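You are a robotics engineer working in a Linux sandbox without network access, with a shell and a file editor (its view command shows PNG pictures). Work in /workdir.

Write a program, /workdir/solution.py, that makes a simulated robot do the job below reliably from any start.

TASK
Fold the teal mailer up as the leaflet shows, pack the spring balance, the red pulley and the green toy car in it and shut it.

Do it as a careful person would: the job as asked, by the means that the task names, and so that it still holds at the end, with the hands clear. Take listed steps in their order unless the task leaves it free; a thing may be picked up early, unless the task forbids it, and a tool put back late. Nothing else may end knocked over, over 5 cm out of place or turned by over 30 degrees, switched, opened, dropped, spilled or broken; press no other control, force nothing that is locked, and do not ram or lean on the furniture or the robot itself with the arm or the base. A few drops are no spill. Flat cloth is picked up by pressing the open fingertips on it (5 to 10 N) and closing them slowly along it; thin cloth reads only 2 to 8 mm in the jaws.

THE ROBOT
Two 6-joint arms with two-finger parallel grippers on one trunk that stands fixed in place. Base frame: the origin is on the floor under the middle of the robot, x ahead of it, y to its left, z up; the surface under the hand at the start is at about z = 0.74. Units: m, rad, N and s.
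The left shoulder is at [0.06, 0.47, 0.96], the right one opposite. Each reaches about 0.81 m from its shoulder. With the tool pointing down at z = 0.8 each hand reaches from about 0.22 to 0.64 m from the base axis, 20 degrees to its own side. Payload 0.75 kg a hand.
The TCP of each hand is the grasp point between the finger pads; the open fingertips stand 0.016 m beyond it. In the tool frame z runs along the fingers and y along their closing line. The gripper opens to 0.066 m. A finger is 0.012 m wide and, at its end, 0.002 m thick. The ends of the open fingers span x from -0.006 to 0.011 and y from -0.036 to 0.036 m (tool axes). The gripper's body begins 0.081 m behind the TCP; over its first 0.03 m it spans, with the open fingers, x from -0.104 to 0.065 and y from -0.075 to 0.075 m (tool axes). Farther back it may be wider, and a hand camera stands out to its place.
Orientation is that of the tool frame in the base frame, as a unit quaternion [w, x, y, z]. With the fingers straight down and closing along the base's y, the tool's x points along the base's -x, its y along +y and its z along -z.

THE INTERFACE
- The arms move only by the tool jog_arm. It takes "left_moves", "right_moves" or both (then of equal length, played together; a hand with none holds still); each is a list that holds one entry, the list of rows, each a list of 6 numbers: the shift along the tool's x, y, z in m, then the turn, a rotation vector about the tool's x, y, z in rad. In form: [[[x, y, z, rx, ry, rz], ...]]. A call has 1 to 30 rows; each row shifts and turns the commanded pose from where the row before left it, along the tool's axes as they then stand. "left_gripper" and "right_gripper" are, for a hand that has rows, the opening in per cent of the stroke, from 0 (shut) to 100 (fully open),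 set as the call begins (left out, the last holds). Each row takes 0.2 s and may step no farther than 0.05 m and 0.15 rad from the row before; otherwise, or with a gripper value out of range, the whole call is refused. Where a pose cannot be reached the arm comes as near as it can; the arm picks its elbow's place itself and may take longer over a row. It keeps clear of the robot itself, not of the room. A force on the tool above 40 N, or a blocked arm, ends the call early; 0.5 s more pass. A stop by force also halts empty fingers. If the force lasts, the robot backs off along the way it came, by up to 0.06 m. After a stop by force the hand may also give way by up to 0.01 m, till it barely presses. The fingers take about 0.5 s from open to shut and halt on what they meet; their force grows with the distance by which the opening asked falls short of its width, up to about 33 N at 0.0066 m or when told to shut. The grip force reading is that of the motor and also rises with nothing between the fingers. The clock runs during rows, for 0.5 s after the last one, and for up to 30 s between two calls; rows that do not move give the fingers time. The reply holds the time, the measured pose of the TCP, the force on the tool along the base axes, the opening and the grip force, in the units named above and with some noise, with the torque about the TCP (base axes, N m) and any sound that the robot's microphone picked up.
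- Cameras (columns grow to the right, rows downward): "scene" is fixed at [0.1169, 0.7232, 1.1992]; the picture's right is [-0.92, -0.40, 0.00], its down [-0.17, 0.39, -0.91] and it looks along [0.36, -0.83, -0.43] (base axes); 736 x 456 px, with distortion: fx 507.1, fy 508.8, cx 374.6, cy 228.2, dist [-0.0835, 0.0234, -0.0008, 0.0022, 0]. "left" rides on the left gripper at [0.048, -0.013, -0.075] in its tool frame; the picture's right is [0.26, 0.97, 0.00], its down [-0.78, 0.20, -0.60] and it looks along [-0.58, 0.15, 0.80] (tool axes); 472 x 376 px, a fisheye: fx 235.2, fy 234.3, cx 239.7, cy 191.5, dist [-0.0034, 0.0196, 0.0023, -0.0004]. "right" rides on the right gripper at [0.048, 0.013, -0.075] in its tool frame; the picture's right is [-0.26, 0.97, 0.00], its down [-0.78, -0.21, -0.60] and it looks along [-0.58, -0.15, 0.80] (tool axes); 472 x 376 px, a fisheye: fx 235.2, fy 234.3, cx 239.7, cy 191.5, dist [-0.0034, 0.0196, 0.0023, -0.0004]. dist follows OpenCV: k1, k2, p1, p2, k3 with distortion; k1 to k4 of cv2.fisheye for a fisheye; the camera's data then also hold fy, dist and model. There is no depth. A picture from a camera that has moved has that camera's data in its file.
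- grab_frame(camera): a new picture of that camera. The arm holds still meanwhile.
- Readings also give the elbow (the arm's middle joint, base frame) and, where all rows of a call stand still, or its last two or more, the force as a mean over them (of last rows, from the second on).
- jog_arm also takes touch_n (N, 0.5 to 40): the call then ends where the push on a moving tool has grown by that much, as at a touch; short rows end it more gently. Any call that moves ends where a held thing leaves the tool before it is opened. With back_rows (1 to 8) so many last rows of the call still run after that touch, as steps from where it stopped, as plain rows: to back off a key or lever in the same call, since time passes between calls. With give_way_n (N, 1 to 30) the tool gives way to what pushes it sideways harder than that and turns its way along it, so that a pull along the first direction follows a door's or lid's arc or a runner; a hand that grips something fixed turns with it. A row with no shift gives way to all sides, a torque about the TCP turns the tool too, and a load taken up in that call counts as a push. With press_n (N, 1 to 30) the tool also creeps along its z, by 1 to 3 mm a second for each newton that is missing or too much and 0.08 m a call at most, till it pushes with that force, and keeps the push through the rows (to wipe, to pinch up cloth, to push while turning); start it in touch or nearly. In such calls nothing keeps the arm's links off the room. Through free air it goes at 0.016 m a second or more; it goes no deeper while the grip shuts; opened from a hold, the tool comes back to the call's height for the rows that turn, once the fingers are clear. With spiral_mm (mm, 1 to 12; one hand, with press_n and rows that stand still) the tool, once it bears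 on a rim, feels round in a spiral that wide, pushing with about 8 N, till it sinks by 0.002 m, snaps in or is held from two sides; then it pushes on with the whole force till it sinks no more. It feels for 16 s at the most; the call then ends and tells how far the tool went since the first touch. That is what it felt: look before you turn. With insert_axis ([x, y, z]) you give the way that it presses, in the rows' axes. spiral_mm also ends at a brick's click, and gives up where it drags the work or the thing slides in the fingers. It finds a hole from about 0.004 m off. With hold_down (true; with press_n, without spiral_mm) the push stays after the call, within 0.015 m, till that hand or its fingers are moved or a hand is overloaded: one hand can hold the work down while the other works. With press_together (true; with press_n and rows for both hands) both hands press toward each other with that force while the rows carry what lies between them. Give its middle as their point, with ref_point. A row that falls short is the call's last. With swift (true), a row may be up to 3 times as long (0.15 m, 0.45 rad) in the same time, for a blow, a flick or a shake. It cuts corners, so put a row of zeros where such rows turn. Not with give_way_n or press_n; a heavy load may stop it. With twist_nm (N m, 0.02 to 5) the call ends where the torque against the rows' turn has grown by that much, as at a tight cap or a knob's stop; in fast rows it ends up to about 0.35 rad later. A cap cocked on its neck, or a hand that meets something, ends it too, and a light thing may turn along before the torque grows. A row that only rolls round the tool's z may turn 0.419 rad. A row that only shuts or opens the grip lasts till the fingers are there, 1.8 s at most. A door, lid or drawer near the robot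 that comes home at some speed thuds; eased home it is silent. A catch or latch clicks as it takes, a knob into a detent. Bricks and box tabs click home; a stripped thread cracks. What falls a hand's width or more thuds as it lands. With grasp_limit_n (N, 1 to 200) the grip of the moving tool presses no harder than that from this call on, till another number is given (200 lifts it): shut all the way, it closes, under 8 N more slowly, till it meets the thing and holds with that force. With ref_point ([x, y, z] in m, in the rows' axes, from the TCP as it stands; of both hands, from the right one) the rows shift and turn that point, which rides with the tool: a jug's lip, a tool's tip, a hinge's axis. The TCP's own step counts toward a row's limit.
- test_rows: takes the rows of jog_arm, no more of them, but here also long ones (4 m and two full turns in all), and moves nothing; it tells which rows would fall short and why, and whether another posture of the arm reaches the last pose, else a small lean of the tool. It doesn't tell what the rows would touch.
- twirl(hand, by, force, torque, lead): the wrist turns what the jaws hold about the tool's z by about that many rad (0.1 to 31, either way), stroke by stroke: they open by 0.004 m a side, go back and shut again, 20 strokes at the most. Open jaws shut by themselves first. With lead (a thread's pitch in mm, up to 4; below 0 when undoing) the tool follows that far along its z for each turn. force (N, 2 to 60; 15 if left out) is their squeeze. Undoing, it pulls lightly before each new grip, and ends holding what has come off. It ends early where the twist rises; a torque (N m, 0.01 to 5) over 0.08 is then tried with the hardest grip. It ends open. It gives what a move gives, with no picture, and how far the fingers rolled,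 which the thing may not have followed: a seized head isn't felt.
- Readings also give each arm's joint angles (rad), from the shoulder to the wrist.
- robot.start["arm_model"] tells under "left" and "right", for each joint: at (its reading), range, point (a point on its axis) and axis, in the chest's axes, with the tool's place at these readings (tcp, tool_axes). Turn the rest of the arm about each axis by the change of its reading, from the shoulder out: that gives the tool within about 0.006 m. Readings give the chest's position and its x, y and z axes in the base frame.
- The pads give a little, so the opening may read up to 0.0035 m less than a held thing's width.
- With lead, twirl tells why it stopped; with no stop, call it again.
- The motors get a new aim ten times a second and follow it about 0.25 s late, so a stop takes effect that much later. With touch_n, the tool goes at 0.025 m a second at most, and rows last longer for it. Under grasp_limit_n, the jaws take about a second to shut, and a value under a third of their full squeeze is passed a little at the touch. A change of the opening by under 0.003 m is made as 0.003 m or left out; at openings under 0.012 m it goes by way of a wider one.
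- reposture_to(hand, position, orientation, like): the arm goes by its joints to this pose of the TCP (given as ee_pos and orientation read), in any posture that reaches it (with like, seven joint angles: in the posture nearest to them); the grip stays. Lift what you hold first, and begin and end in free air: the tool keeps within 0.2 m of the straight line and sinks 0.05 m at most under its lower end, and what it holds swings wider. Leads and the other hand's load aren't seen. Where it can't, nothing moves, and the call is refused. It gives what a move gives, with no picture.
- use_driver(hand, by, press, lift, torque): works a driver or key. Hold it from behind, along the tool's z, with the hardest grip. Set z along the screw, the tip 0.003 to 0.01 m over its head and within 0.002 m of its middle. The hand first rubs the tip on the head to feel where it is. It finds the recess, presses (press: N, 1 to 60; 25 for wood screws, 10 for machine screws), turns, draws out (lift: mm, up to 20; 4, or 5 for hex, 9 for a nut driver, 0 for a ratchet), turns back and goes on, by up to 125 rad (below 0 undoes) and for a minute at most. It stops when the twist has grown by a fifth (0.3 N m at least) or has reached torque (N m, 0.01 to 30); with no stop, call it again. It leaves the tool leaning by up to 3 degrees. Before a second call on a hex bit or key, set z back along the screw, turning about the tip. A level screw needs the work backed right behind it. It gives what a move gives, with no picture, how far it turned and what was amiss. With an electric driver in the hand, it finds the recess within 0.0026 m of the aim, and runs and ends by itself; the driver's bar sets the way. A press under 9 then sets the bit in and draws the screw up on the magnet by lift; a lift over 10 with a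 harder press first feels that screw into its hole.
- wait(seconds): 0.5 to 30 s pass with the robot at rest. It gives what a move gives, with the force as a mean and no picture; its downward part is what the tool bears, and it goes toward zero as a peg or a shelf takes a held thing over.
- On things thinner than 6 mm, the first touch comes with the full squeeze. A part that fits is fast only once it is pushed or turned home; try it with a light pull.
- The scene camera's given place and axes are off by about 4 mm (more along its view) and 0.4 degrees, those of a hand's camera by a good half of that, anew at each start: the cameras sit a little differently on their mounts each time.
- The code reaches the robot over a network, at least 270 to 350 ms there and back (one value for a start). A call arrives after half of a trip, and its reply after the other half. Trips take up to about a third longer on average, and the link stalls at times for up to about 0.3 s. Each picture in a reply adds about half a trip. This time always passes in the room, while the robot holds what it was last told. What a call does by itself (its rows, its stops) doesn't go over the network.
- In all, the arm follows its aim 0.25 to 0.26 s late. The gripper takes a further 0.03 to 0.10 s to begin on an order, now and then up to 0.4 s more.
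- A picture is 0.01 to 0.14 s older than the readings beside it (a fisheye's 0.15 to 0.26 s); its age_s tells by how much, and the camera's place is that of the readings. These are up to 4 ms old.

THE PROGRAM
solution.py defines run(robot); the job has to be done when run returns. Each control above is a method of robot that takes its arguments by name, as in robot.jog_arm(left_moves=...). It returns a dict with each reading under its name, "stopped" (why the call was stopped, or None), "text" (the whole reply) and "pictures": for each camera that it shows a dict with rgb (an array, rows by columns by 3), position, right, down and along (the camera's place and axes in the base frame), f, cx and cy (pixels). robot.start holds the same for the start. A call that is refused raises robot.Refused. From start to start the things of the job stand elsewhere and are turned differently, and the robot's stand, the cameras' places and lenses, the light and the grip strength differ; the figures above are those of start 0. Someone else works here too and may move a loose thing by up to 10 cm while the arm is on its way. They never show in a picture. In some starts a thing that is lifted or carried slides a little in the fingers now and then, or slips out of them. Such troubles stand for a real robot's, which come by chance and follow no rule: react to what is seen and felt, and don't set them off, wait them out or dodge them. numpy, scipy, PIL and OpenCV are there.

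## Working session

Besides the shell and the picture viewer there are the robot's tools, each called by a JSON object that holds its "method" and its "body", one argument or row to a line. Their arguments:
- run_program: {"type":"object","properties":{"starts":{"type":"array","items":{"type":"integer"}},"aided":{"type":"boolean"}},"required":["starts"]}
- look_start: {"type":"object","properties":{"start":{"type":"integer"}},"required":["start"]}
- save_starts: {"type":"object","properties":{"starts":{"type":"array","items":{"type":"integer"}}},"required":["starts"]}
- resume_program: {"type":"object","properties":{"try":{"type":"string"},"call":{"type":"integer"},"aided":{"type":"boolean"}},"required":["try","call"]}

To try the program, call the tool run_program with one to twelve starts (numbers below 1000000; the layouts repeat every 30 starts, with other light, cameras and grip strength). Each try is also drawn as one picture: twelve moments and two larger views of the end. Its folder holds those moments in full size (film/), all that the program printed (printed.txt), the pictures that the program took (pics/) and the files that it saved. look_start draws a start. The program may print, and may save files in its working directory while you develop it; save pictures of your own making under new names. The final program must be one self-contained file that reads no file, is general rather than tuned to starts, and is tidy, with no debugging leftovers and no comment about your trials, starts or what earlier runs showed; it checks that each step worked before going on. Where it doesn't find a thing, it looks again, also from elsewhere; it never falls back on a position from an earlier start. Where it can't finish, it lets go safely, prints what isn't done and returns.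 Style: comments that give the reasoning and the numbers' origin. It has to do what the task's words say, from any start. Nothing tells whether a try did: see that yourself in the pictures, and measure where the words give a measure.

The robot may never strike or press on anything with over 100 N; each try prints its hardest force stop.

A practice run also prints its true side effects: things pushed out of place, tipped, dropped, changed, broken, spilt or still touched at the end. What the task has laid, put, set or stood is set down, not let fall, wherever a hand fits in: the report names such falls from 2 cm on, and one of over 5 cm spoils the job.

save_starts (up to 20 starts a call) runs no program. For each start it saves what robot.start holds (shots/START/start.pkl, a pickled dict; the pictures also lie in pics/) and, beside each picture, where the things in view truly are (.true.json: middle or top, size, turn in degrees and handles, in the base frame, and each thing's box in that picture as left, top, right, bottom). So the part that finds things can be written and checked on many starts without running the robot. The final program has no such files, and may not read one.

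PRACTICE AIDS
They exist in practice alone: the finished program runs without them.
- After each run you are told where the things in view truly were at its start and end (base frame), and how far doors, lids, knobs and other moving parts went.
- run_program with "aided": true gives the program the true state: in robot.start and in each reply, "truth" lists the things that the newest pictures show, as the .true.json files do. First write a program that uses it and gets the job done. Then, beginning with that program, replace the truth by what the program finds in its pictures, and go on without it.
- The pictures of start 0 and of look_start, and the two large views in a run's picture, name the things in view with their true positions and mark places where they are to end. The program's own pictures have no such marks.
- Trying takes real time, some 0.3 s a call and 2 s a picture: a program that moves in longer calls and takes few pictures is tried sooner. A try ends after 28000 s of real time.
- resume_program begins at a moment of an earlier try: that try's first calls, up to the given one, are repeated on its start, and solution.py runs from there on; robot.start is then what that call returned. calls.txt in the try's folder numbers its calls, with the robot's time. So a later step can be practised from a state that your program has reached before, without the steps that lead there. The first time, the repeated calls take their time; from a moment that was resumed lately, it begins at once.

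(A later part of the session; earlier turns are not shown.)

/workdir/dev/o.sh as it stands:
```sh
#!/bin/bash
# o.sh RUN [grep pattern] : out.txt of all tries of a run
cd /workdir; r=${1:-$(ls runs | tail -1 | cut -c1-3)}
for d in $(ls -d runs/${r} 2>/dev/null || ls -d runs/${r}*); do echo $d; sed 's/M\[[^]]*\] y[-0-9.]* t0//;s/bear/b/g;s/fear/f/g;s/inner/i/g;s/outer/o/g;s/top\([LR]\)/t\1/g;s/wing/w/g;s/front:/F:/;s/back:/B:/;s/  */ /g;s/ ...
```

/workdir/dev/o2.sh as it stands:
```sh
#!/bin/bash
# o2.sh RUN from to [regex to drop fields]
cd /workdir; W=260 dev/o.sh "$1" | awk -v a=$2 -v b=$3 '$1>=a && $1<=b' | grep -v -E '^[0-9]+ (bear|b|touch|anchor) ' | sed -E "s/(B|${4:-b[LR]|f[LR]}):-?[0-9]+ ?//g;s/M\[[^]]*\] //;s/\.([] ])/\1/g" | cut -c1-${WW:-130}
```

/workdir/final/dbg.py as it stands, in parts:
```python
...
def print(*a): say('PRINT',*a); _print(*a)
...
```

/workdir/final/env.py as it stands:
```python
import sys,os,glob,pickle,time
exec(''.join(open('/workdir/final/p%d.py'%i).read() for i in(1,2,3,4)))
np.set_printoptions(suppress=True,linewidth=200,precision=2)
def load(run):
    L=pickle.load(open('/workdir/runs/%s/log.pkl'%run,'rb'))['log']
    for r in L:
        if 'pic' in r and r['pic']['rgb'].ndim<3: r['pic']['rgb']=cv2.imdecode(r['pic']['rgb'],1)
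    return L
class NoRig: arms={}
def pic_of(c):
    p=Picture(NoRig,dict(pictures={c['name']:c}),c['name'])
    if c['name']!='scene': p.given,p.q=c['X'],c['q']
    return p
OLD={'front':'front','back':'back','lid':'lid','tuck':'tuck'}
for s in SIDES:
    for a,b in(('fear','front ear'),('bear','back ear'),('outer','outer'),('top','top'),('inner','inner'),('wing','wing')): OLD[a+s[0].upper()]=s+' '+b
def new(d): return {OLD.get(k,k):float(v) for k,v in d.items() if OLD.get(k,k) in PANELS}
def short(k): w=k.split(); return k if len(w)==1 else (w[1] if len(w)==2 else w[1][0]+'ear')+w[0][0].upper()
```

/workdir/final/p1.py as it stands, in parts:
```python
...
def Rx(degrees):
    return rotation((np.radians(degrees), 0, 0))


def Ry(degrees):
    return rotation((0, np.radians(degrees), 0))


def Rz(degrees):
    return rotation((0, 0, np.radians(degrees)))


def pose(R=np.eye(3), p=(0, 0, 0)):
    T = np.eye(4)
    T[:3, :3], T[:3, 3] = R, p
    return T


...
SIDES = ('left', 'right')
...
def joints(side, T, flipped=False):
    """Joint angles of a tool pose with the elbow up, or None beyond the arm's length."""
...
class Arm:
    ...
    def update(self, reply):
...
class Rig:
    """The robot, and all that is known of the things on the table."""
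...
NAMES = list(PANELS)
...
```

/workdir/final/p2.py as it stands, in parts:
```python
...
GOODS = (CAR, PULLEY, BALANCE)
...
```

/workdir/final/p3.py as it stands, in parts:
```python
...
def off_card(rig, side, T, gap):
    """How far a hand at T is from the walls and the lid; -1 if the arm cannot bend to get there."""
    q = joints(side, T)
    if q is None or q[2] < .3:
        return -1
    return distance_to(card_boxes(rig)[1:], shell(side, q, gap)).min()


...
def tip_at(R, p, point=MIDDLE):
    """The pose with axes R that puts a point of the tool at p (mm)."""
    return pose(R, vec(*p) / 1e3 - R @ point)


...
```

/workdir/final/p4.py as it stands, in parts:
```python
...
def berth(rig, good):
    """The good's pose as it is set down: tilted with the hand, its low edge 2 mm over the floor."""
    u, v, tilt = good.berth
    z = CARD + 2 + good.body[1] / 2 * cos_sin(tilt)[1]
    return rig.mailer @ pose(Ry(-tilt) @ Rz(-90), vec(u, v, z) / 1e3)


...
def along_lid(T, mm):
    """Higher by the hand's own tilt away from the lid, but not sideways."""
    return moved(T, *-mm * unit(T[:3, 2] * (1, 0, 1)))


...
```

{"method": "run_program", "body": {
  "starts": [18,6],
  "aided": true
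}}

```text
start 18: the program ran to its end; ended at 1804 s after 831 calls; force stops 0; side effects: none; picture: runs/064_start18/film.png
truly, at the start (base frame, m): teal mailer middle [0.361, 0.218, 0.741], turned -105.0 degrees; spring balance middle [0.391, -0.142, 0.77], turned -35.0 degrees; teal mailer inside top [0.365, 0.217, 0.743], turned -105.0 degrees; red pulley middle [0.429, -0.083, 0.77], turned -35.0 degrees; green toy car middle [0.349, -0.198, 0.774], turned -35.0 degrees; green car rear left wheel middle [0.336, -0.177, 0.768], turned to 0.0 degrees (shut 0.0, open 360.0); goods board middle [0.388, -0.14, 0.754], turned -35.0 degrees; green car front left wheel middle [0.374, -0.203, 0.768], turned to 0.0 degrees (shut 0.0, open 360.0); teal mailer front wall middle [0.281, 0.24, 0.741], turned to 0.0 degrees (shut 90.0, open 0.0); teal mailer back wall middle [0.442, 0.197, 0.741], turned to -0.0 degrees (shut 90.0, open 0.0); teal mailer left outer wall middle [0.392, 0.332, 0.741], turned to -0.0 degrees (shut 90.0, open 0.0); teal mailer right inner wall middle [0.313, 0.042, 0.741], turned to 0.0 degrees (shut 90.0, open 0.0); teal mailer left front ear middle [0.31, 0.345, 0.741], turned to -0.0 degrees (shut 90.0, open 0.0); teal mailer right outer wall middle [0.33, 0.105, 0.741], turned to -0.0 degrees (shut 90.0, open 0.0); teal mailer right front ear middle [0.253, 0.135, 0.741], turned to -0.0 degrees (shut 90.0, open 0.0); teal mailer left back ear middle [0.469, 0.302, 0.741], turned to 0.0 degrees (shut 90.0, open 0.0)
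truly, at the end (base frame, m): teal mailer middle [0.355, 0.118, 0.741], turned -89.0 degrees; spring balance middle [0.391, -0.142, 0.77], turned -35.0 degrees; teal mailer inside top [0.359, 0.119, 0.743], turned -89.0 degrees; red pulley middle [0.429, -0.083, 0.77], turned -35.0 degrees; green toy car middle [0.35, -0.197, 0.774], turned -34.0 degrees; teal mailer right lid wing middle [0.42, 0.043, 0.857], turned to 92.4 degrees (shut 90.0, open 0.0); teal mailer left lid wing middle [0.417, 0.196, 0.857], turned to 91.4 degrees (shut 90.0, open 0.0); teal mailer tuck flap middle [0.458, 0.12, 0.916], turned to 42.4 degrees (shut 90.0, open 0.0); teal mailer right wall top middle [0.357, 0.033, 0.801], turned to 89.3 degrees (shut 90.0, open 0.0); teal mailer left wall top middle [0.354, 0.204, 0.801], turned to 88.7 degrees (shut 90.0, open 0.0); teal mailer lid middle [0.437, 0.12, 0.846], turned to -30.0 degrees (shut 90.0, open 0.0); teal mailer right outer wall middle [0.357, 0.03, 0.771], turned to 89.5 degrees (shut 90.0, open 0.0); teal mailer right inner wall middle [0.356, 0.037, 0.772], turned to 90.0 degrees (shut 90.0, open 0.0); teal mailer left outer wall middle [0.354, 0.207, 0.771], turned to 89.5 degrees (shut 90.0, open 0.0); teal mailer left inner wall middle [0.354, 0.2, 0.772], turned to 90.6 degrees (shut 90.0, open 0.0); teal mailer back wall middle [0.41, 0.119, 0.771], turned to 89.2 degrees (shut 90.0, open 0.0)
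truly, parts that move: green car rear left wheel turns from 0 (shut) to 360 (open) degrees: 0 at the start, 0 to 0 on the way, 0 at the end; green car front left wheel turns from 0 (shut) to 360 (open) degrees: 0 at the start, 0 to 0 on the way, 0 at the end; teal mailer front wall turns from 90 (shut) to 0 (open) degrees: 0 at the start, 0 to 139.7 on the way, 89.6 at the end; teal mailer back wall turns from 90 (shut) to 0 (open) degrees: -0 at the start, -0.2 to 89.9 on the way, 89.2 at the end; teal mailer left outer wall turns from 90 (shut) to 0 (open) degrees: -0 at the start, -0.1 to 90.5 on the way, 89.5 at the end; teal mailer right inner wall turns from 90 (shut) to 0 (open) degrees: 0 at the start, -0.1 to 111 on the way, 90 at the end; teal mailer left front ear turns from 90 (shut) to 0 (open) degrees: -0 at the start, -30.6 to 148 on the way, 89.5 at the end; teal mailer right outer wall turns from 90 (shut) to 0 (open) degrees: -0 at the start, -4.7 to 92.3 on the way, 89.5 at the end
Once more: fold the right back ear in
Setback (green toy car): out of reach
Setback (green toy car): out of reach
Setback (green toy car): out of reach
Setback (green toy car): out of reach
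Setback (green toy car): out of reach
Setback (green toy car): out of reach
Setback (green toy car): out of reach
Setback (green toy car): out of reach
Setback (green toy car): out of reach
Stopped: could not pack the green toy car. Not done: pack the goods; shut the lid

start 6: the program ran to its end; ended at 927 s after 411 calls; force stops 0; side effects: none; picture: runs/064_start6/film.png
truly, at the start (base frame, m): teal mailer middle [0.35, 0.167, 0.741], turned -77.0 degrees; spring balance middle [0.492, -0.224, 0.77], turned 20.0 degrees; teal mailer inside top [0.354, 0.167, 0.743], turned -77.0 degrees; red pulley middle [0.466, -0.159, 0.77], turned 20.0 degrees; green toy car middle [0.514, -0.291, 0.774], turned 20.0 degrees; teal mailer front wall middle [0.269, 0.148, 0.741], turned to 0.0 degrees (shut 90.0, open 0.0); teal mailer right outer wall middle [0.376, 0.051, 0.741], turned to -0.0 degrees (shut 90.0, open 0.0); teal mailer right front ear middle [0.293, 0.043, 0.741], turned to -0.0 degrees (shut 90.0, open 0.0); teal mailer back wall middle [0.431, 0.185, 0.741], turned to -0.0 degrees (shut 90.0, open 0.0); teal mailer left front ear middle [0.246, 0.255, 0.741], turned to -0.0 degrees (shut 90.0, open 0.0); teal mailer left outer wall middle [0.324, 0.282, 0.741], turned to -0.0 degrees (shut 90.0, open 0.0); teal mailer right wall top middle [0.383, 0.019, 0.741], turned to 0.0 degrees (shut 90.0, open 0.0); teal mailer right back ear middle [0.454, 0.079, 0.741], turned to 0.0 degrees (shut 90.0, open 0.0); teal mailer left back ear middle [0.406, 0.291, 0.741], turned to 0.0 degrees (shut 90.0, open 0.0); teal mailer left wall top middle [0.317, 0.314, 0.741], turned to 0.0 degrees (shut 90.0, open 0.0); teal mailer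 right inner wall middle [0.39, -0.012, 0.741], turned to 0.0 degrees (shut 90.0, open 0.0)
truly, at the end (base frame, m): teal mailer middle [0.348, 0.07, 0.741], turned -90.0 degrees; spring balance middle [0.492, -0.224, 0.77], turned 20.0 degrees; teal mailer inside top [0.352, 0.07, 0.743], turned -90.0 degrees; red pulley middle [0.466, -0.159, 0.77], turned 20.0 degrees; green toy car middle [0.514, -0.291, 0.774], turned 20.0 degrees; teal mailer left lid wing middle [0.415, 0.169, 0.853], turned to 1.3 degrees (shut 90.0, open 0.0); teal mailer right lid wing middle [0.416, -0.028, 0.853], turned to 0.7 degrees (shut 90.0, open 0.0); teal mailer tuck flap middle [0.425, 0.07, 0.93], turned to -0.0 degrees (shut 90.0, open 0.0); teal mailer right inner wall middle [0.349, -0.057, 0.818], turned to 11.5 degrees (shut 90.0, open 0.0); teal mailer right wall top middle [0.349, -0.061, 0.786], turned to 43.1 degrees (shut 90.0, open 0.0); teal mailer lid middle [0.416, 0.07, 0.852], turned to 1.4 degrees (shut 90.0, open 0.0); teal mailer left back ear middle [0.382, 0.156, 0.773], turned to 87.6 degrees (shut 90.0, open 0.0); teal mailer right back ear middle [0.383, -0.016, 0.773], turned to 88.1 degrees (shut 90.0, open 0.0); teal mailer left front ear middle [0.315, 0.157, 0.772], turned to 85.2 degrees (shut 90.0, open 0.0); teal mailer right outer wall middle [0.349, -0.04, 0.762], turned to 43.6 degrees (shut 90.0, open 0.0); teal mailer right front ear middle [0.316, -0.016, 0.772], turned to 87.1 degrees (shut 90.0, open 0.0)
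truly, parts that move: teal mailer front wall turns from 90 (shut) to 0 (open) degrees: 0 at the start, 0 to 141.7 on the way, 84.8 at the end; teal mailer right outer wall turns from 90 (shut) to 0 (open) degrees: -0 at the start, -4.8 to 92.1 on the way, 43.6 at the end; teal mailer right front ear turns from 90 (shut) to 0 (open) degrees: -0 at the start, -10.9 to 146.2 on the way, 87.1 at the end; teal mailer back wall turns from 90 (shut) to 0 (open) degrees: -0 at the start, -0 to 90.6 on the way, 82.2 at the end; teal mailer left front ear turns from 90 (shut) to 0 (open) degrees: -0 at the start, -29.4 to 144.7 on the way, 85.2 at the end; teal mailer left outer wall turns from 90 (shut) to 0 (open) degrees: -0 at the start, -0 to 1.3 on the way, 0.1 at the end; teal mailer right wall top turns from 90 (shut) to 0 (open) degrees: 0 at the start, -0.5 to 80.6 on the way, 43.1 at the end; teal mailer right back ear turns from 90 (shut) to 0 (open) degrees: 0 at the start, -8.1 to 147.6 on the way, 88.1 at the end
Once more: square the walls
Once more: square the walls
Stopped: could not square the walls. Not done: roll the right wall; roll the left wall; fold the tuck and the wings; pack the goods; shut the lid
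```

```bash
cd /workdir; W=200 dev/o.sh 064_start6 'OBS|PRINT|BENCH|Error|^[0-9]+ D ' | tail -24; echo; W=200 dev/o.sh 064_start18 'OBS|PRINT|BENCH|Error|^[0-9]+ D |!' | cut -c1-190 | head -70
```

```text
110 OBS take_hold<work t184 seen 0.99 moved 1 0 0.0
125 OBS work<lift_and_raise t211 seen 0.99 moved 1 -1 -0.4 bL:18/-99
145 OBS work<fold_walls t287 seen 0.96 moved -3 0 0.6 B:82/82 bL:-6/-99
162 OBS work<lift_and_raise t315 seen 0.96 moved -1 -1 0.1 fL:9/-99
188 OBS work<fold_walls t404 seen 0.98 moved 5 1 -1.2 F:85/-99 fL:-6/-6
200 OBS take_hold<work t425 seen 0.96 moved 1 0 0.1
215 OBS work<fold_ears t473 seen 0.94 moved -0 -0 -0.1 F:80/78 fL:87/85
236 OBS work<fold_ears t536 seen 0.97 moved 0 0 -0.1 B:76/-99 bL:90/88
247 OBS take_hold<work t556 seen 0.87 moved 1 -0 -0.1
262 OBS work<fold_ears t603 seen 0.88 moved -0 1 -0.1 B:77/77 bR:89/88
277 OBS work<fold_ears t653 seen 0.87 moved 0 1 0.1 F:81/79 fR:88/87
293 OBS work<square t688 seen 0.93 moved -0 -0 -0.0 F:85/84 B:82/82
308 OBS work<lift_and_raise t716 seen 0.92 moved 1 2 0.3 iR:8/-99
330 OBS work<fold_side t759 seen 0.94 moved -0 0 -0.1 oR:43/44 tR:38/-99 iR:18/-99
330 BENCH [345. 70. 0.] board [496.9 -222.1 -70.2]
341 OBS recentre<work t779 seen 0.95 moved 6 7 2.1 iR:18/12
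354 OBS take_hold<work t800 seen 0.91 moved 1 -1 -0.2
372 OBS work<square t838 seen 0.94 moved -1 -0 -0.9 F:86/85 B:81/82
372 PRINT Once more: square the walls
388 OBS work<square t875 seen 0.94 moved -1 -0 -0.8 F:86/85 B:81/82
388 PRINT Once more: square the walls
406 OBS work<square t913 seen 0.94 moved -0 -0 -0.5 F:87/85 B:80/82
406 Error work:2030 < square:2187 < roll:2207 < work:2021 < fold_side:2219 < fold_right_wall:2230
406 PRINT Stopped: could not square the walls. Not done: roll the right wall; roll the left wall; fold the tuck and the ws; pack the goods; shut the lid

runs/064_start18
18 BENCH [345. 210. -3.] board [394.9 -142.8 55.7]
75 D [4.2 1.1 0.3] dq [-19.3 1. -5.7 39. 5.7 -35. 15.1 -0.3 -2.5 -30.3 -26.5 2.1]
87 OBS take_hold<work t148 seen 1.00 moved 1 3 0.0
101 OBS work<lift_and_raise t173 seen 1.00 moved 0 -2 -0.2 bL:13/-99
121 OBS work<fold_walls t250 seen 0.99 moved -2 -1 0.3 B:82/82 bL:-6/-99
139 OBS work<lift_and_raise t279 seen 0.99 moved -0 -0 0.2 fL:17/-99
164 OBS work<fold_walls t362 seen 0.99 moved 5 1 -1.7 F:84/-99 fL:-6/-6
178 OBS take_hold<work t385 seen 0.98 moved 1 3 -0.1
193 OBS work<fold_ears t435 seen 0.98 moved 1 -1 -0.2 F:78/77 fL:91/88
214 OBS work<fold_ears t500 seen 0.98 moved -0 -1 -0.1 B:76/-99 bL:87/85
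225 OBS take_hold<work t519 seen 0.96 moved 1 -0 -0.0
240 OBS work<fold_ears t569 seen 0.97 moved 6 12 9.2 B:82/82 bR:61/39
240 PRINT Once more: fold the right back ear in
269 OBS recentre<work t619 seen 0.97 moved 7 1 2.0 bR:61/39
281 OBS take_hold<work t640 seen 0.94 moved -1 1 -0.2 bR:60/39
296 OBS work<fold_ears t689 seen 0.98 moved -0 0 -0.0 B:76/76 bR:91/90
312 OBS work<fold_ears t743 seen 0.96 moved 0 1 -0.1 F:80/78 fR:84/84
328 OBS work<square t779 seen 0.96 moved -0 0 -0.0 F:85/84 B:83/82
344 OBS work<lift_and_raise t810 seen 0.96 moved 1 2 0.2 iR:34/-99
365 OBS work<fold_side t855 seen 0.94 moved -0 -1 0.0 oR:46/46 tR:38/-99 iR:24/-99
365 BENCH [345. 115.2 0. ] board [394.9 -142.8 55.7]
376 OBS recentre<work t879 seen 0.98 moved 6 10 2.6 tR:34/43 iR:20/9
386 OBS take_hold<work t897 seen 0.97 moved 2 0 -0.2
405 OBS work<square t936 seen 0.97 moved -0 -0 -0.0 F:85/84 B:82/82
415 ! stopped in row 3 (right hand): the held thing left the tool; the commanded pose is now the measured one
421 ! heard: click, click
447 OBS work<fold_side t1012 seen 0.99 moved -0 -1 0.1 F:89/-99 B:88/-99 fR:90/89 bR:90/89 oR:88/90 tR:75/90 iR:90/89
460 OBS take_hold<work t1036 seen 0.96 moved 1 0 0.2 ERR -0.4 -2.1 0.1
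478 OBS work<lift_and_raise t1066 seen 0.97 moved 0 -2 -0.3 iL:15/-99
499 OBS work<fold_side t1107 seen 0.96 moved 0 0 -0.3 oL:40/40 tL:38/-99 iL:25/-99
499 BENCH [345. 115.2 0. ] board [394.9 -142.8 55.7]
510 ! stopped in row 1 (left hand): the held thing left the tool; the commanded pose is now the measured one
516 ! heard: click, click
543 OBS work<fold_side t1184 seen 0.99 moved 0 -1 -0.8 F:91/-99 B:90/-99 fL:90/90 bL:90/90 oL:90/90 tL:62/90 iL:89/90
551 OBS take_hold<work t1199 seen 0.99 moved 2 -1 0.0 ERR -0.3 -3.3 -0.1
563 OBS work<fold_flaps t1227 seen 0.99 moved 0 -0 -0.3 ERR -0.3 -2.9 0.1 tuck:52/55
578 OBS work<fold_flaps t1264 seen 0.99 moved 0 -1 0.1 ERR 0.2 -3.5 -0.3 wL:43/44
602 OBS work<fold_flaps t1338 seen 0.99 moved 1 4 -0.5 wL:92/92
610 OBS take_hold<work t1354 seen 0.98 moved 0 4 -0.5
625 OBS work<fold_flaps t1389 seen 0.98 moved 1 0 0.7 wR:44/46
651 OBS work<fold_flaps t1469 seen 0.99 moved 1 -2 0.3 wR:93/92
662 OBS take_hold<work t1484 seen 0.99 moved 1 -2 0.2 ERR 0.5 -3.2 0.0
681 OBS work<fold_flaps t1527 seen 0.99 moved -0 2 -0.2 lid:-32/-30 tuck:44/42
706 ! right hand out of reach, approached as far as the arm can: row 1 (row 1: joint 2 at its end (1 is at the shoulder); short by 0.005 m and 0.0 rad)
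706 PRINT Setback (green toy car): out of reach
719 ! right hand out of reach, approached as far as the arm can: row 1 (row 1: joint 2 at its end (1 is at the shoulder); short by 0.004 m and 0.0 rad)
719 PRINT Setback (green toy car): out of reach
733 ! right hand out of reach, approached as far as the arm can: row 1 (row 1: joint 2 at its end (1 is at the shoulder); short by 0.004 m and 0.0 rad)
733 PRINT Setback (green toy car): out of reach
748 ! right hand out of reach, approached as far as the arm can: row 1 (row 1: joint 2 at its end (1 is at the shoulder); short by 0.004 m and 0.0 rad)
748 PRINT Setback (green toy car): out of reach
763 ! right hand out of reach, approached as far as the arm can: row 1 (row 1: joint 2 at its end (1 is at the shoulder); short by 0.005 m and 0.0 rad)
763 PRINT Setback (green toy car): out of reach
778 ! right hand out of reach, approached as far as the arm can: row 1 (row 1: joint 2 at its end (1 is at the shoulder); short by 0.004 m and 0.0 rad)
778 PRINT Setback (green toy car): out of reach
792 ! right hand out of reach, approached as far as the arm can: row 1 (row 1: joint 2 at its end (1 is at the shoulder); short by 0.004 m and 0.0 rad)
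792 PRINT Setback (green toy car): out of reach
803 ! right hand out of reach, approached as far as the arm can: row 1 (row 1: joint 2 at its end (1 is at the shoulder); short by 0.004 m and 0.0 rad)
803 PRINT Setback (green toy car): out of reach
815 ! right hand out of reach, approached as far as the arm can: row 1 (row 1: joint 2 at its end (1 is at the shoulder); short by 0.004 m and 0.0 rad)
815 PRINT Setback (green toy car): out of reach
817 Error pack:2457 < pack_goods:2464 < carry_out:2500 < carry_out:2625
817 PRINT Stopped: could not pack the green toy car. Not done: pack the goods; shut the lid
```

```bash
cd /workdir; dev/o2.sh 064_start18 682 722 xx; python3 - <<'E'
exec(open('/workdir/final/env.py').read())
L=load('064_start18')
for r in L:
    if 'arms' in r and 686<r['n']<708: print(r['n'],r['tag'],r['arms']['right']['q'],r['arms']['right']['true'][:3,3],r['arms']['right']['true'][:3,2])
E
dev/o2.sh 064_start6 330 392 xx
```

```text
682 travel<pack_goods l at[15.8 258.9 231 ] e[0.8 -1.1 1 ] F[4 0 -1] g65.9/0 
683 travel<look_at r at[24.3 -271.7 204 ] e[0.9 -0 0.9] F[7 5 0] g65.9/0 
684 GOOD green toy car locate<seek [-8 -322 22] rel err [-3 -1] 0 0
685 travel<look_at r at[-6.4 -319.2 124.9] e[-0.5 1.4 0.6] F[5 5 -1] g65.9/0 
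686 GOOD green toy car locate<seek [-10 -322 22] rel err [-4 -2] 0 0
687 travel<pick r at[-9.9 -322.4 98.5] e[-0.1 -0.4 0.5] F[4 4 -2] g50.0/0 
688 arrive<pick r at[-10.1 -320.5 53.5] e[-0.3 1.5 0.5] F[1 0 2] g50.0/0 
689 settle<arrive r at[-10.3 -320.4 52.5] e[-0.6 1.6 -0.5] F[1 1 2] g50.0/0 
690 settle<arrive r at[-11.1 -323.7 53.1] e[-1.3 -1.8 0.1] F[5 4 -2] g50.0/0 
691 GOOD green toy car pick<pack [-10 -319 22] rel [-2 2 0] err [-6 -0] 0 0
692 pick<pack r at[-9.1 -320.1 28.7] e[-0.5 0.3 0.7] F[-2 -1 3] g50.0/0 
693 pick<pack r at[-7.2 -319.7 28.8] e[1.5 0.6 0.8] F[-4 -3 4] g28.9/25 
694 pick<pack r at[-8.9 -321.3 53 ] e[-0.3 -0.9 0 ] F[0 2 -3] g28.9/25 
695 pick<pack r at[-10.2 -322.8 97.4] e[-0.5 -0.8 -0.6] F[0 -1 -4] g28.9/25 
696 travel<stow r at[-19.9 -199.9 90.9] e[-0.5 0.1 -0 ] F[-2 -4 0] g28.9/25 
697 stow<pack r at[-8.5 -27.3 87.9] e[-1.1 -0.3 -3.1] F[-4 -10 0] g28.9/25 
698 arrive<stow r at[10.1 -26.4 41.7] e[0.4 0.6 -2.3] F[-3 -6 1] g28.9/25 
699 settle<arrive r at[9.7 -27.8 40.4] e[0 -0.8 -3.6] F[3 8 -2] g28.9/25 
700 settle<arrive r at[8.6 -26.5 45.1] e[-1.1 0.5 1.2] F[2 6 -2] g28.9/25 
701 GOOD green toy car stow<pack [12 -23 40] rel [-4 1 1] err [-5 3] 1 19
702 set_down<stow r at[15 -27.3 29.6] e[-0.2 -0.3 0.7] F[-4 -9 0] g28.9/25 
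703 set_down<stow r at[16.8 -27.4 20.2] e[-0.1 -0.4 -4 ] F[2 5 0] g28.9/25 
704 set_down<stow r at[16.4 -30.1 15.4] e[-1.5 -3.1 -6 ] F[3 7 -2] g28.9/25 
705 set_down<stow r at[16.3 -30.1 13.2] e[-2.6 -3.1 -5.3] F[3 5 -1] g28.9/25 
706 ! right hand out of reach, approached as far as the arm can: row 1 (row 1: joint 2 at its end (1 is at the shoulder); short by
706 PRINT Setback (green toy car): out of reach
707 recover<pack r at[16.4 -32 13.4] e[0.1 -1.8 -1.7] F[0 0 -2] g28.9/25 
708 recover<pack r at[4.3 -36.9 64.1] e[3.3 -3.7 -3.2] F[3 10 -3] g28.9/25 
710 travel<stow r at[-17.7 -200.1 89.3] e[1.7 -0.1 -1.6] F[3 5 -3] g28.9/25 
712 stow<pack r at[-6.2 -27.8 89.6] e[1.2 -0.8 -1.4] F[-3 -11 -1] g28.9/25 
713 arrive<stow r at[9.7 -27.6 44 ] e[-0 -0.6 0 ] F[-5 -10 0] g28.9/26 
714 GOOD green toy car stow<pack [13 -24 39] rel [-4 1 0] err [-5 3] 0 19
715 set_down<stow r at[14.7 -26.6 27.9] e[-0.5 0.4 -1 ] F[-5 -8 2] g28.9/25 
716 set_down<stow r at[17.7 -27.3 25.3] e[0.9 -0.3 1.1] F[-3 -3 1] g28.9/25 
717 set_down<stow r at[17 -30.9 13.7] e[-0.9 -3.9 -7.7] F[4 7 -1] g28.9/25 
718 set_down<stow r at[17.4 -30.4 13.4] e[-1.5 -3.4 -5.2] F[3 6 0] g28.9/25 
719 ! right hand out of reach, approached as far as the arm can: row 1 (row 1: joint 2 at its end (1 is at the shoulder); short by
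719 PRINT Setback (green toy car): out of reach
720 recover<pack r at[17.8 -32.7 13.6] e[0.2 -2.7 -1.5] F[5 10 -4] g28.9/25 
721 recover<pack r at[3.5 -37 62.4] e[1.2 -3.9 -4.8] F[4 11 -2] g28.9/25 
687 travel<pick [0.69 0.34 1.84 0.12 1.01 1.26] [ 0.35 -0.2   0.85] [-0.06  0.04 -1.  ]
688 arrive<pick [0.7  0.43 1.87 0.12 0.89 1.25] [ 0.35 -0.2   0.81] [-0.05  0.04 -1.  ]
689 settle<arrive [0.7  0.43 1.87 0.12 0.89 1.25] [ 0.35 -0.2   0.81] [-0.05  0.04 -1.  ]
690 settle<arrive [0.69 0.43 1.87 0.12 0.89 1.25] [ 0.35 -0.2   0.81] [-0.06  0.04 -1.  ]
692 pick<pack [0.7  0.49 1.87 0.12 0.83 1.25] [ 0.35 -0.2   0.78] [-0.06  0.04 -1.  ]
693 pick<pack [0.7  0.49 1.87 0.12 0.83 1.24] [ 0.36 -0.2   0.78] [-0.06  0.04 -1.  ]
694 pick<pack [0.7  0.43 1.87 0.12 0.89 1.25] [ 0.36 -0.2   0.81] [-0.06  0.04 -1.  ]
695 pick<pack [0.7  0.34 1.84 0.11 1.01 1.27] [ 0.35 -0.2   0.85] [-0.06  0.04 -1.  ]
696 travel<stow [ 1.05  0.45  1.73 -0.36  0.8   2.88] [ 0.34 -0.08  0.85] [ 0.34  0.07 -0.94]
697 stow<pack [ 1.18  1.08  0.56 -0.27  1.34  2.79] [0.35 0.09 0.84] [ 0.34  0.07 -0.94]
698 arrive<stow [ 1.15  1.21  0.45 -0.27  1.32  2.77] [0.36 0.1  0.8 ] [ 0.34  0.06 -0.94]
699 settle<arrive [ 1.15  1.19  0.49 -0.28  1.3   2.78] [0.36 0.09 0.8 ] [ 0.34  0.07 -0.94]
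700 settle<arrive [ 1.15  1.17  0.52 -0.27  1.28  2.78] [0.36 0.09 0.8 ] [ 0.34  0.08 -0.94]
702 set_down<stow [ 1.14  1.23  0.45 -0.27  1.29  2.77] [0.37 0.09 0.78] [ 0.34  0.07 -0.94]
703 set_down<stow [ 1.14  1.24  0.47 -0.27  1.26  2.77] [0.37 0.09 0.78] [ 0.34  0.08 -0.94]
704 set_down<stow [ 1.14  1.24  0.49 -0.27  1.26  2.77] [0.37 0.09 0.77] [ 0.34  0.07 -0.94]
705 set_down<stow [ 1.14  1.23  0.5  -0.27  1.24  2.78] [0.37 0.09 0.77] [ 0.34  0.07 -0.94]
707 recover<pack [ 1.13  1.23  0.5  -0.27  1.25  2.77] [0.37 0.09 0.77] [ 0.33  0.06 -0.94]
330 OBS work<fold_side t759 seen 0.94 moved -0 0 -0.1 oR:43/44 tR:38/-99 iR:18/-99
330 BENCH [345 70 0] board [496.9 -222.1 -70.2]
331 drag<recentre l at[-16.6 9.5 3.9] e[-0.5 -0 0.5] F[-1 1 0] g0.0/22 
332 drag<recentre l at[-23.7 -53.2 3.6] e[1.1 -0 0.2] F[-1 5 7] g0.0/22 
333 release<drag l at[-15.8 7.3 4.5] e[0.2 -2.2 1.1] F[1 -2 -3] g0.0/22 
334 release<drag l at[-16.6 10.1 10 ] e[-0.5 0.6 -0.5] F[3 -4 -5] g0.0/22 
335 release<drag l at[-25.9 60 88.8] e[-0.7 0.3 -1.7] F[3 -4 -3] g0.0/22 
336 travel<to_lookout l at[16.3 134.2 234 ] e[1.3 0.2 1.6] F[0 -1 -4] g0.0/22 
337 to_lookout<observe l at[14.2 136.1 231.5] e[-0.8 2.2 -0.9] F[0 -1 1] g65.9/0 
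338 travel<to_lookout r at[13.7 -139.8 229.1] e[-1.3 0.2 -0.9] F[6 4 1] g65.9/0 
341 OBS recentre<work t779 seen 0.95 moved 6 7 2.1 iR:18/12
343 travel<press_on l at[-16.7 42.1 93 ] e[-0.7 0.1 -0 ] F[1 1 1] g0.0/21 
344 arrive<press_on l at[-16.4 15.1 13.9] e[-0.4 0.1 0.9] F[-1 3 3] g0.0/21 
345 settle<arrive l at[-17.1 13.2 12.9] e[-1.1 -1.8 -0.1] F[-3 2 3] g0.0/21 
346 settle<arrive l at[-16.1 15 12.2] e[-0.1 -0 -0.8] F[2 -4 -4] g0.0/20 
347 touch<press_on l at[-15.3 16.5 7.5] e[0.7 1.5 -1 ] F[-1 1 2] g0.0/20 
348 touch<press_on l at[-15.2 14.9 6.3] e[0.8 -0.1 0.8] F[-3 3 2] g0.0/21 
349 touch<press_on l at[-14.9 14.4 4.3] e[1.1 -0.6 1.8] F[-1 3 4] g0.0/20 
350 touch<press_on l at[-14.3 12.7 3.5] e[1.7 -2.3 4 ] F[-3 5 10] g0.0/20 
351 b<press_on l at[-14.1 12.6 3.1] e[0.2 -0.2 -0.4] F[1 -4 16] g0.0/21 
352 travel<to_lookout r at[14.2 -139.7 229.3] e[-0.8 0.3 -0.7] F[-4 -4 -2] g65.9/0 
354 OBS take_hold<work t800 seen 0.91 moved 1 -1 -0.2
355 travel<square_walls r at[-97.4 -62.6 85.1] e[0.6 -0.6 0.1] F[0 0 1] g0.0/22 
356 arrive<square_walls r at[-98 -64 48] e[0 -2 -0] F[0 0 2] g0.0/21 
357 settle<arrive r at[-97.9 -63.2 47.3] e[0.1 -1.2 -0.7] F[0 1 2] g0.0/22 
358 settle<arrive r at[-99.1 -62.3 47.3] e[-1.1 -0.3 -0.7] F[-2 -5 0] g0.0/22 
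359 square_walls<work r at[-62.4 -61.7 47.7] e[-3.4 0.3 -0.3] F[-3 -4 2] g0.0/22 
360 square_walls<work r at[-90.1 -62.6 46.9] e[-0.1 -0.6 -1.1] F[2 5 -3] g0.0/22 
361 square_walls<work r at[-92 -62.2 89.7] e[-2 -0.2 -0.3] F[-1 0 -4] g0.0/23 
363 travel<square_walls r at[115.1 -157.3 150.2] e[0.6 -2.3 0.2] F[1 0 1] g0.0/22 
364 arrive<square_walls r at[112.7 -104.4 127.9] e[-1.8 -0.4 -0.1] F[-5 -3 2] g0.0/22 
365 settle<arrive r at[114.7 -103.5 127.8] e[0.2 0.5 -0.2] F[-4 -3 1] g0.0/22 
366 square_walls<work r at[59 -110.1 126.7] e[8 -6.1 -1.3] F[8 4 -2] g0.0/22 
367 square_walls<work r at[97.3 -103.7 127 ] e[-0.7 0.3 -1 ] F[-6 -3 0] g0.0/22 
368 square_walls<work r at[97.9 -161.2 148.4] e[-0.1 -1.2 -1.6] F[6 3 -2] g0.0/22 
369 travel<to_lookout r at[16.1 -140.8 231.8] e[1.1 -0.8 1.8] F[1 0 -4] g0.0/22 
370 to_lookout<observe r at[15.3 -141.2 227.6] e[0.3 -1.2 -2.4] F[1 1 2] g65.9/0 
372 OBS work<square t838 seen 0.94 moved -1 -0 -0.9 F:86/85 /82
372 PRINT Once more: square the walls
373 travel<square_walls r at[-98.7 -61.3 83.7] e[-0.7 0.7 -1.3] F[0 1 2] g0.0/20 
374 arrive<square_walls r at[-97.8 -62.8 47.5] e[0.2 -0.8 -0.5] F[1 1 1] g0.0/21 
375 square_walls<work r at[-62.1 -61.1 47.8] e[-3.1 0.9 -0.2] F[-3 -4 1] g0.0/21 
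376 square_walls<work r at[-90 -62.1 47.2] e[0 -0.1 -0.8] F[1 6 -3] g0.0/21 
377 square_walls<work r at[-90.7 -61.2 90.4] e[-0.7 0.8 0.4] F[0 1 -3] g0.0/21 
379 travel<square_walls r at[104.8 -155.8 147.5] e[0.3 -0.8 -2.5] F[1 1 2] g0.0/21 
380 arrive<square_walls r at[103.8 -102.6 128.9] e[-0.7 1.4 0.9] F[-5 -3 1] g0.0/21 
381 settle<arrive r at[104.6 -103.5 127.7] e[0.1 0.5 -0.3] F[1 1 1] g0.0/21 
382 square_walls<work r at[59 -109.5 126.9] e[8 -5.5 -1.1] F[7 4 -3] g0.0/20 
383 square_walls<work r at[97.2 -103.1 128.5] e[-0.8 0.9 0.5] F[-5 -3 1] g0.0/21 
384 square_walls<work r at[97.7 -161.5 148.1] e[-0.3 -1.5 -1.9] F[5 3 -2] g0.0/21 
385 travel<to_lookout r at[16 -140.5 230.2] e[1 -0.5 0.2] F[1 0 -3] g0.0/21 
386 to_lookout<observe r at[16.7 -140.8 232.2] e[1.7 -0.8 2.2] F[1 1 -2] g65.9/0 
388 OBS work<square t875 seen 0.94 moved -1 -0 -0.8 F:86/85 /82
388 PRINT Once more: square the walls
389 travel<square_walls r at[-98.2 -62.4 87 ] e[-0.2 -0.4 2 ] F[0 0 2] g0.0/22 
390 arrive<square_walls r at[-97.7 -61.9 49.4] e[0.3 0.1 1.4] F[0 1 2] g0.0/21 
391 settle<arrive r at[-97.9 -62.3 47.9] e[0.1 -0.3 -0.1] F[1 1 2] g0.0/21 
392 square_walls<work r at[-62.6 -61.5 46.9] e[-3.6 0.5 -1.1] F[-3 -5 1] g0.0/21 
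```

View /workdir/runs/064_start18/film.png

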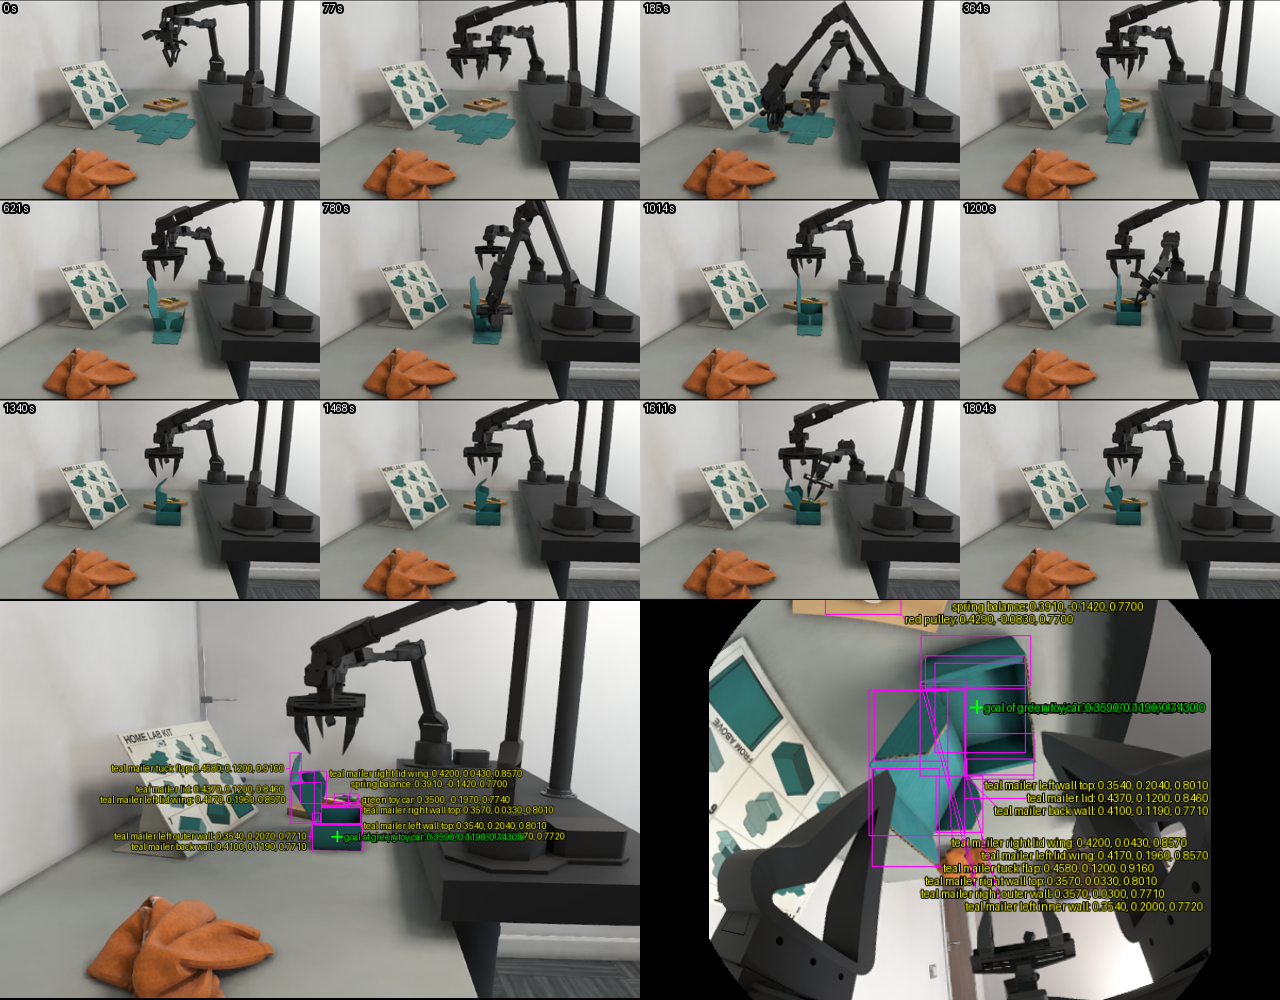

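```bash
cd /workdir; cat > /tmp/r.py <<'E'
exec(open('/workdir/final/env.py').read())
FAKE={h+k:v for h in SIDES for k,v in(('_ee_pos',[.3,0,1]),('_orientation',[0,0,1,0]),('_joint angles',[1]*7),('_finger_gap',0),('_force',[0,0,0]))}
class R: start=FAKE
rig=Rig(R); rig.angles.update({n:90. for n in NAMES[1:]}); rig.angles.update(lid=-30,tuck=42)
for good in GOODS:
    print(good.name)
    for lean in (good.lean+d for d in(0,4,8,12,16)):
        out=''
        for x,y in((.345,.07),(.345,.095),(.355,.095),(.355,.12),(.355,.14)):
            rig.mailer=pose(Rz(0),(x,y,.74)); o=[]
            for flip in(0,180):
                T=berth(rig,good)@tip_at(Ry(lean)@Rx(180)@Rz(flip),(good.grip,0,6)); q=joints('right',T)
                o.append((abs(q[5]) if q is not None else 9,flip,q[1] if q is not None else 9,q[2] if q is not None else 0,min(off_card(rig,'right',along_lid(T,d),good.body[1]+10) for d in(0,20,40,60,80))*1e3))
            out+=' | '+' '.join('%d: %.2f %.2f %2.0f'%m[1:] for m in [min(o)])
        print('  lean',lean,out)
E
python3 /tmp/r.py; grep -h -E "^[0-9]+ (work|BENCH|board)" runs/06[03]*/out.txt | head -30
```

```text
green toy car
  lean 4  | 0: 0.95 1.05  8 | 0: 1.05 0.85  8 | 0: 1.08 0.81  8 | 0: 1.25 0.45  8 | 0: 9.00 0.00 -1000
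  lean 8  | 0: 0.91 1.15  7 | 0: 0.99 0.98  7 | 0: 1.01 0.94  7 | 0: 1.13 0.69  7 | 0: 1.36 0.24 -1000
  lean 12  | 0: 0.87 1.24  4 | 0: 0.94 1.08  4 | 0: 0.96 1.05  4 | 0: 1.06 0.85  4 | 0: 1.17 0.62  4
  lean 16  | 0: 0.83 1.32  0 | 0: 0.91 1.18  0 | 0: 0.92 1.14  0 | 0: 1.01 0.97  0 | 0: 1.10 0.79  0
  lean 20  | 0: 0.81 1.40  0 | 0: 0.87 1.26  0 | 0: 0.89 1.23  0 | 0: 0.97 1.07  0 | 0: 1.04 0.91  0
red pulley
  lean 18  | 0: 0.98 1.04  5 | 0: 1.08 0.83  5 | 0: 1.10 0.79  5 | 0: 1.29 0.41  5 | 0: 9.00 0.00 -1000
  lean 22  | 0: 0.94 1.13  0 | 0: 1.03 0.95  0 | 0: 1.05 0.91  0 | 0: 1.18 0.65  0 | 180: 1.34 0.33  0
  lean 26  | 0: 0.91 1.21  0 | 0: 0.99 1.05  0 | 0: 1.01 1.01  0 | 0: 1.12 0.80  0 | 0: 1.24 0.54  0
  lean 30  | 0: 0.89 1.28  0 | 0: 0.97 1.13  0 | 0: 0.98 1.09  0 | 0: 1.07 0.91  0 | 0: 1.17 0.71  0
  lean 34  | 0: 0.88 1.34  0 | 0: 0.95 1.20  0 | 0: 0.96 1.16  0 | 0: 1.04 0.99  0 | 0: 1.13 0.83  0
spring balance
  lean 12  | 0: 1.02 0.91  2 | 0: 1.14 0.66  2 | 0: 1.18 0.58  2 | 0: 9.00 0.00 -1000 | 0: 9.00 0.00 -1000
  lean 16  | 0: 0.97 1.02  2 | 0: 1.07 0.82  2 | 0: 1.10 0.76  2 | 0: 1.29 0.36 -1000 | 0: 9.00 0.00 -1000
  lean 20  | 0: 0.93 1.12  2 | 0: 1.01 0.94  2 | 0: 1.04 0.90  2 | 0: 1.16 0.64  1 | 180: 1.32 0.32 -1000
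  lean 24  | 0: 0.90 1.20  2 | 0: 0.97 1.04  2 | 0: 0.99 1.00  2 | 0: 1.10 0.80  2 | 0: 1.22 0.55  2
  lean 28  | 0: 0.87 1.28  0 | 0: 0.94 1.13  0 | 0: 0.96 1.10  0 | 0: 1.05 0.91  0 | 0: 1.14 0.73  0
18 board [ 469.9 -218. ] 220 162
18 work [345.  148.1] misfit [0.4 0.4 0.3 0.6 0.9 0.4 0.7 0.9 0.6]
18 board [ 394.3 -142.6] 220 162
18 work [345. 210.] misfit [0.5 0.3 0.7 0.3 0.3 0.4 0.5 0.5 0.7]
18 board [ 365.2 -285. ] 221 161
18 work [345.   90.7] misfit [0.6 0.2 0.5 0.3 0.3 0.9 0.6 0.3 0.5]
18 board [ 491.4 -281.2] 223 163
18 work [345.  70.] misfit [0.4 0.3 1.  0.2 0.4 0.5 0.4 0.7 0.8]
18 board [ 553.7 -245.3] 221 164
18 work [345.  70.] misfit [0.6 0.4 0.6 0.2 0.4 0.4 0.5 0.3 0.5]
18 board [ 417.2 -322.3] 224 164
18 work [345.  70.] misfit [0.5 0.7 0.8 0.4 0.3 0.5 0.6 0.6 0.7]
18 board [ 461.8 -227.3] 220 161
18 work [345.  120.7] misfit [0.7 0.4 0.8 0.2 0.6 0.3 0.6 0.5 0.6]
18 board [ 378.5 -276.8] 221 162
18 work [345.  105.5] misfit [0.7 0.4 0.5 0.6 0.5 0.6 0.5 0.8 0.6]
18 board [ 542. -321.] 224 162
18 work [345.  70.] misfit [0.7 0.5 0.8 0.8 0.5 0.7 0.5 0.5 0.3]
18 board [ 442.5 -359.3] 224 163
18 work [345.  70.] misfit [0.6 0.5 0.6 0.3 0.6 0.6 0.4 0.9 0.5]
18 board [ 524.7 -250.4] 222 161
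18 work [345.  70.] misfit [0.7 0.2 0.5 0.6 0.4 0.5 0.5 0.4 0.2]
18 board [ 409.6 -329.7] 222 161
18 work [345.  70.] misfit [0.6 0.4 0.5 0.4 0.4 0.4 0.7 0.3 0.4]
18 board [ 381.1 -246.2] 219 159
18 work [345.  127.8] misfit [0.5 0.2 0.6 0.5 0.2 0.5 0.8 0.7 0.5]
18 board [ 423.3 -290.1] 220 162
18 work [345.   82.7] misfit [0.7 0.3 0.7 0.3 0.6 0.3 0.8 0.3 0.5]
18 board [ 434.8 -239.5] 221 161
18 work [345.  119.1] misfit [0.7 0.4 0.8 0.6 0.3 0.8 0.6 0.2 0.4]
```

```bash
cd /workdir; dev/o2.sh 064_start18 214 240 xx; dev/o2.sh 064_start18 279 296 xx
```

```text
214 OBS work<fold_ears t500 seen 0.98 moved -0 -1 -0.1 /-99 bL:87/85
215 travel<press_on l at[-17.9 41.5 93.1] e[-1.9 -0.5 0.1] F[0 1 2] g0.0/20 
216 arrive<press_on l at[-17.8 15.7 13.5] e[-1.8 0.7 0.5] F[-3 2 2] g0.0/19 
217 settle<arrive l at[-17.3 15.5 11.7] e[-1.3 0.5 -1.3] F[-3 1 2] g0.0/19 
218 settle<arrive l at[-16.3 14.9 13.1] e[-0.3 -0.1 0.1] F[-1 0 -4] g0.0/19 
219 touch<press_on l at[-14.9 15.6 8.2] e[1.1 0.6 0.1] F[-2 1 2] g0.0/19 
220 touch<press_on l at[-16.3 14.8 6.2] e[-0.3 -0.2 0.7] F[1 0 2] g0.0/19 
221 touch<press_on l at[-15.6 14.3 3.6] e[0.4 -0.7 0.7] F[-3 0 2] g0.0/19 
222 touch<press_on l at[-14 14 2.8] e[2 -1 2.5] F[-6 1 10] g0.0/20 
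223 b<press_on l at[-13.9 14.1 2.4] e[0.2 0.1 -0.3] F[3 -4 19] g0.0/19 
225 OBS take_hold<work t519 seen 0.96 moved 1 -0 -0.0
226 travel<fold_ear r at[93 -156.6 58.9] e[1.7 -0.2 -0.1] F[0 1 1] g0.0/19 
227 arrive<fold_ear r at[91.1 -115.3 30.3] e[-0.2 1.1 1.3] F[-6 -6 2] g0.0/19 
228 settle<arrive r at[92.4 -115.8 28.2] e[1.1 0.7 -0.7] F[6 8 -3] g0.0/19 
229 settle<arrive r at[92.2 -116.3 27.2] e[0.9 0.1 -1.8] F[4 4 -4] g0.0/18 
230 fold_ear<work r at[53.2 -101.9 33.3] e[32.8 -9.9 7.2] F[-2 -14 7] g0.0/19 
231 fold_ear<work r at[85.5 -78.9 32.9] e[58.5 -17 15.5] F[1 -17 10] g0.0/19 
232 fold_ear<work r at[90.2 -75.5 32.2] e[58.8 -18.2 15.3] F[0 -19 9] g0.0/19 
234 dwell<fold_ear r at[91.5 -75.1 32.1] e[60.1 -17.8 15.1] F[7 -8 12] g0.0/19 
235 fold_ear<work r at[23.3 -102.5 28.5] e[-0.5 -1.5 -0.3] F[4 7 -4] g0.0/19 
236 fold_ear<work r at[23.2 -160.9 79.7] e[-0.6 0.2 0.8] F[3 5 -3] g0.0/19 
237 travel<to_lookout r at[16.1 -140.9 233.5] e[1.1 -0.9 3.5] F[-3 -9 -3] g0.0/19 
238 to_lookout<observe r at[14.5 -138.9 233.6] e[-0.5 1.1 3.6] F[0 1 1] g65.9/0 
240 OBS work<fold_ears t569 seen 0.97 moved 6 12 9.2 /82 bR:61/39
240 PRINT Once more: fold the right back ear in
279 travel<to_lookout r at[14.9 -145.3 226 ] e[-0.1 0.7 -1.5] F[-6 -10 -2] g65.9/0 
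281 OBS take_hold<work t640 seen 0.94 moved -1 1 -0.2 bR:60/39
282 travel<fold_ear r at[87.5 -157.1 56.9] e[-1.9 -0.6 -3.8] F[1 0 1] g0.0/19 
283 arrive<fold_ear r at[84 -114.1 31 ] e[-5.4 2.3 0.3] F[-7 -8 1] g0.0/20 
284 settle<arrive r at[87.5 -116.4 29.5] e[-1.9 0 -1.1] F[-8 -7 2] g0.0/20 
285 settle<arrive r at[87.7 -116.4 29.5] e[-1.6 0 -1.1] F[-8 -7 2] g0.0/20 
286 fold_ear<work r at[24.7 -93.6 24.8] e[4.4 -1.6 -1.4] F[-3 -6 2] g0.0/19 
287 fold_ear<work r at[25.7 -59.5 17.3] e[-1.3 2.5 -0.2] F[-4 -7 3] g0.0/19 
288 fold_ear<work r at[30 -53.8 16.1] e[-1.4 3.5 -0.9] F[-4 -6 4] g0.0/20 
290 dwell<fold_ear r at[27.8 -55.2 18.4] e[-3.6 2.1 1.4] F[3 8 -5] g0.0/19 
291 fold_ear<work r at[23.3 -100.7 32.4] e[-0.5 0.4 3.6] F[5 7 -4] g0.0/20 
292 fold_ear<work r at[25.7 -162.4 82 ] e[2 -1.4 3.2] F[4 5 -4] g0.0/20 
293 travel<to_lookout r at[18.4 -140.9 225.9] e[3.4 -0.9 -4.1] F[-2 -4 -1] g0.0/20 
294 to_lookout<observe r at[15.1 -140.7 233.5] e[0.1 -0.7 3.5] F[8 11 2] g65.9/0 
296 OBS work<fold_ears t689 seen 0.98 moved -0 0 -0.0 /76 bR:91/90
```

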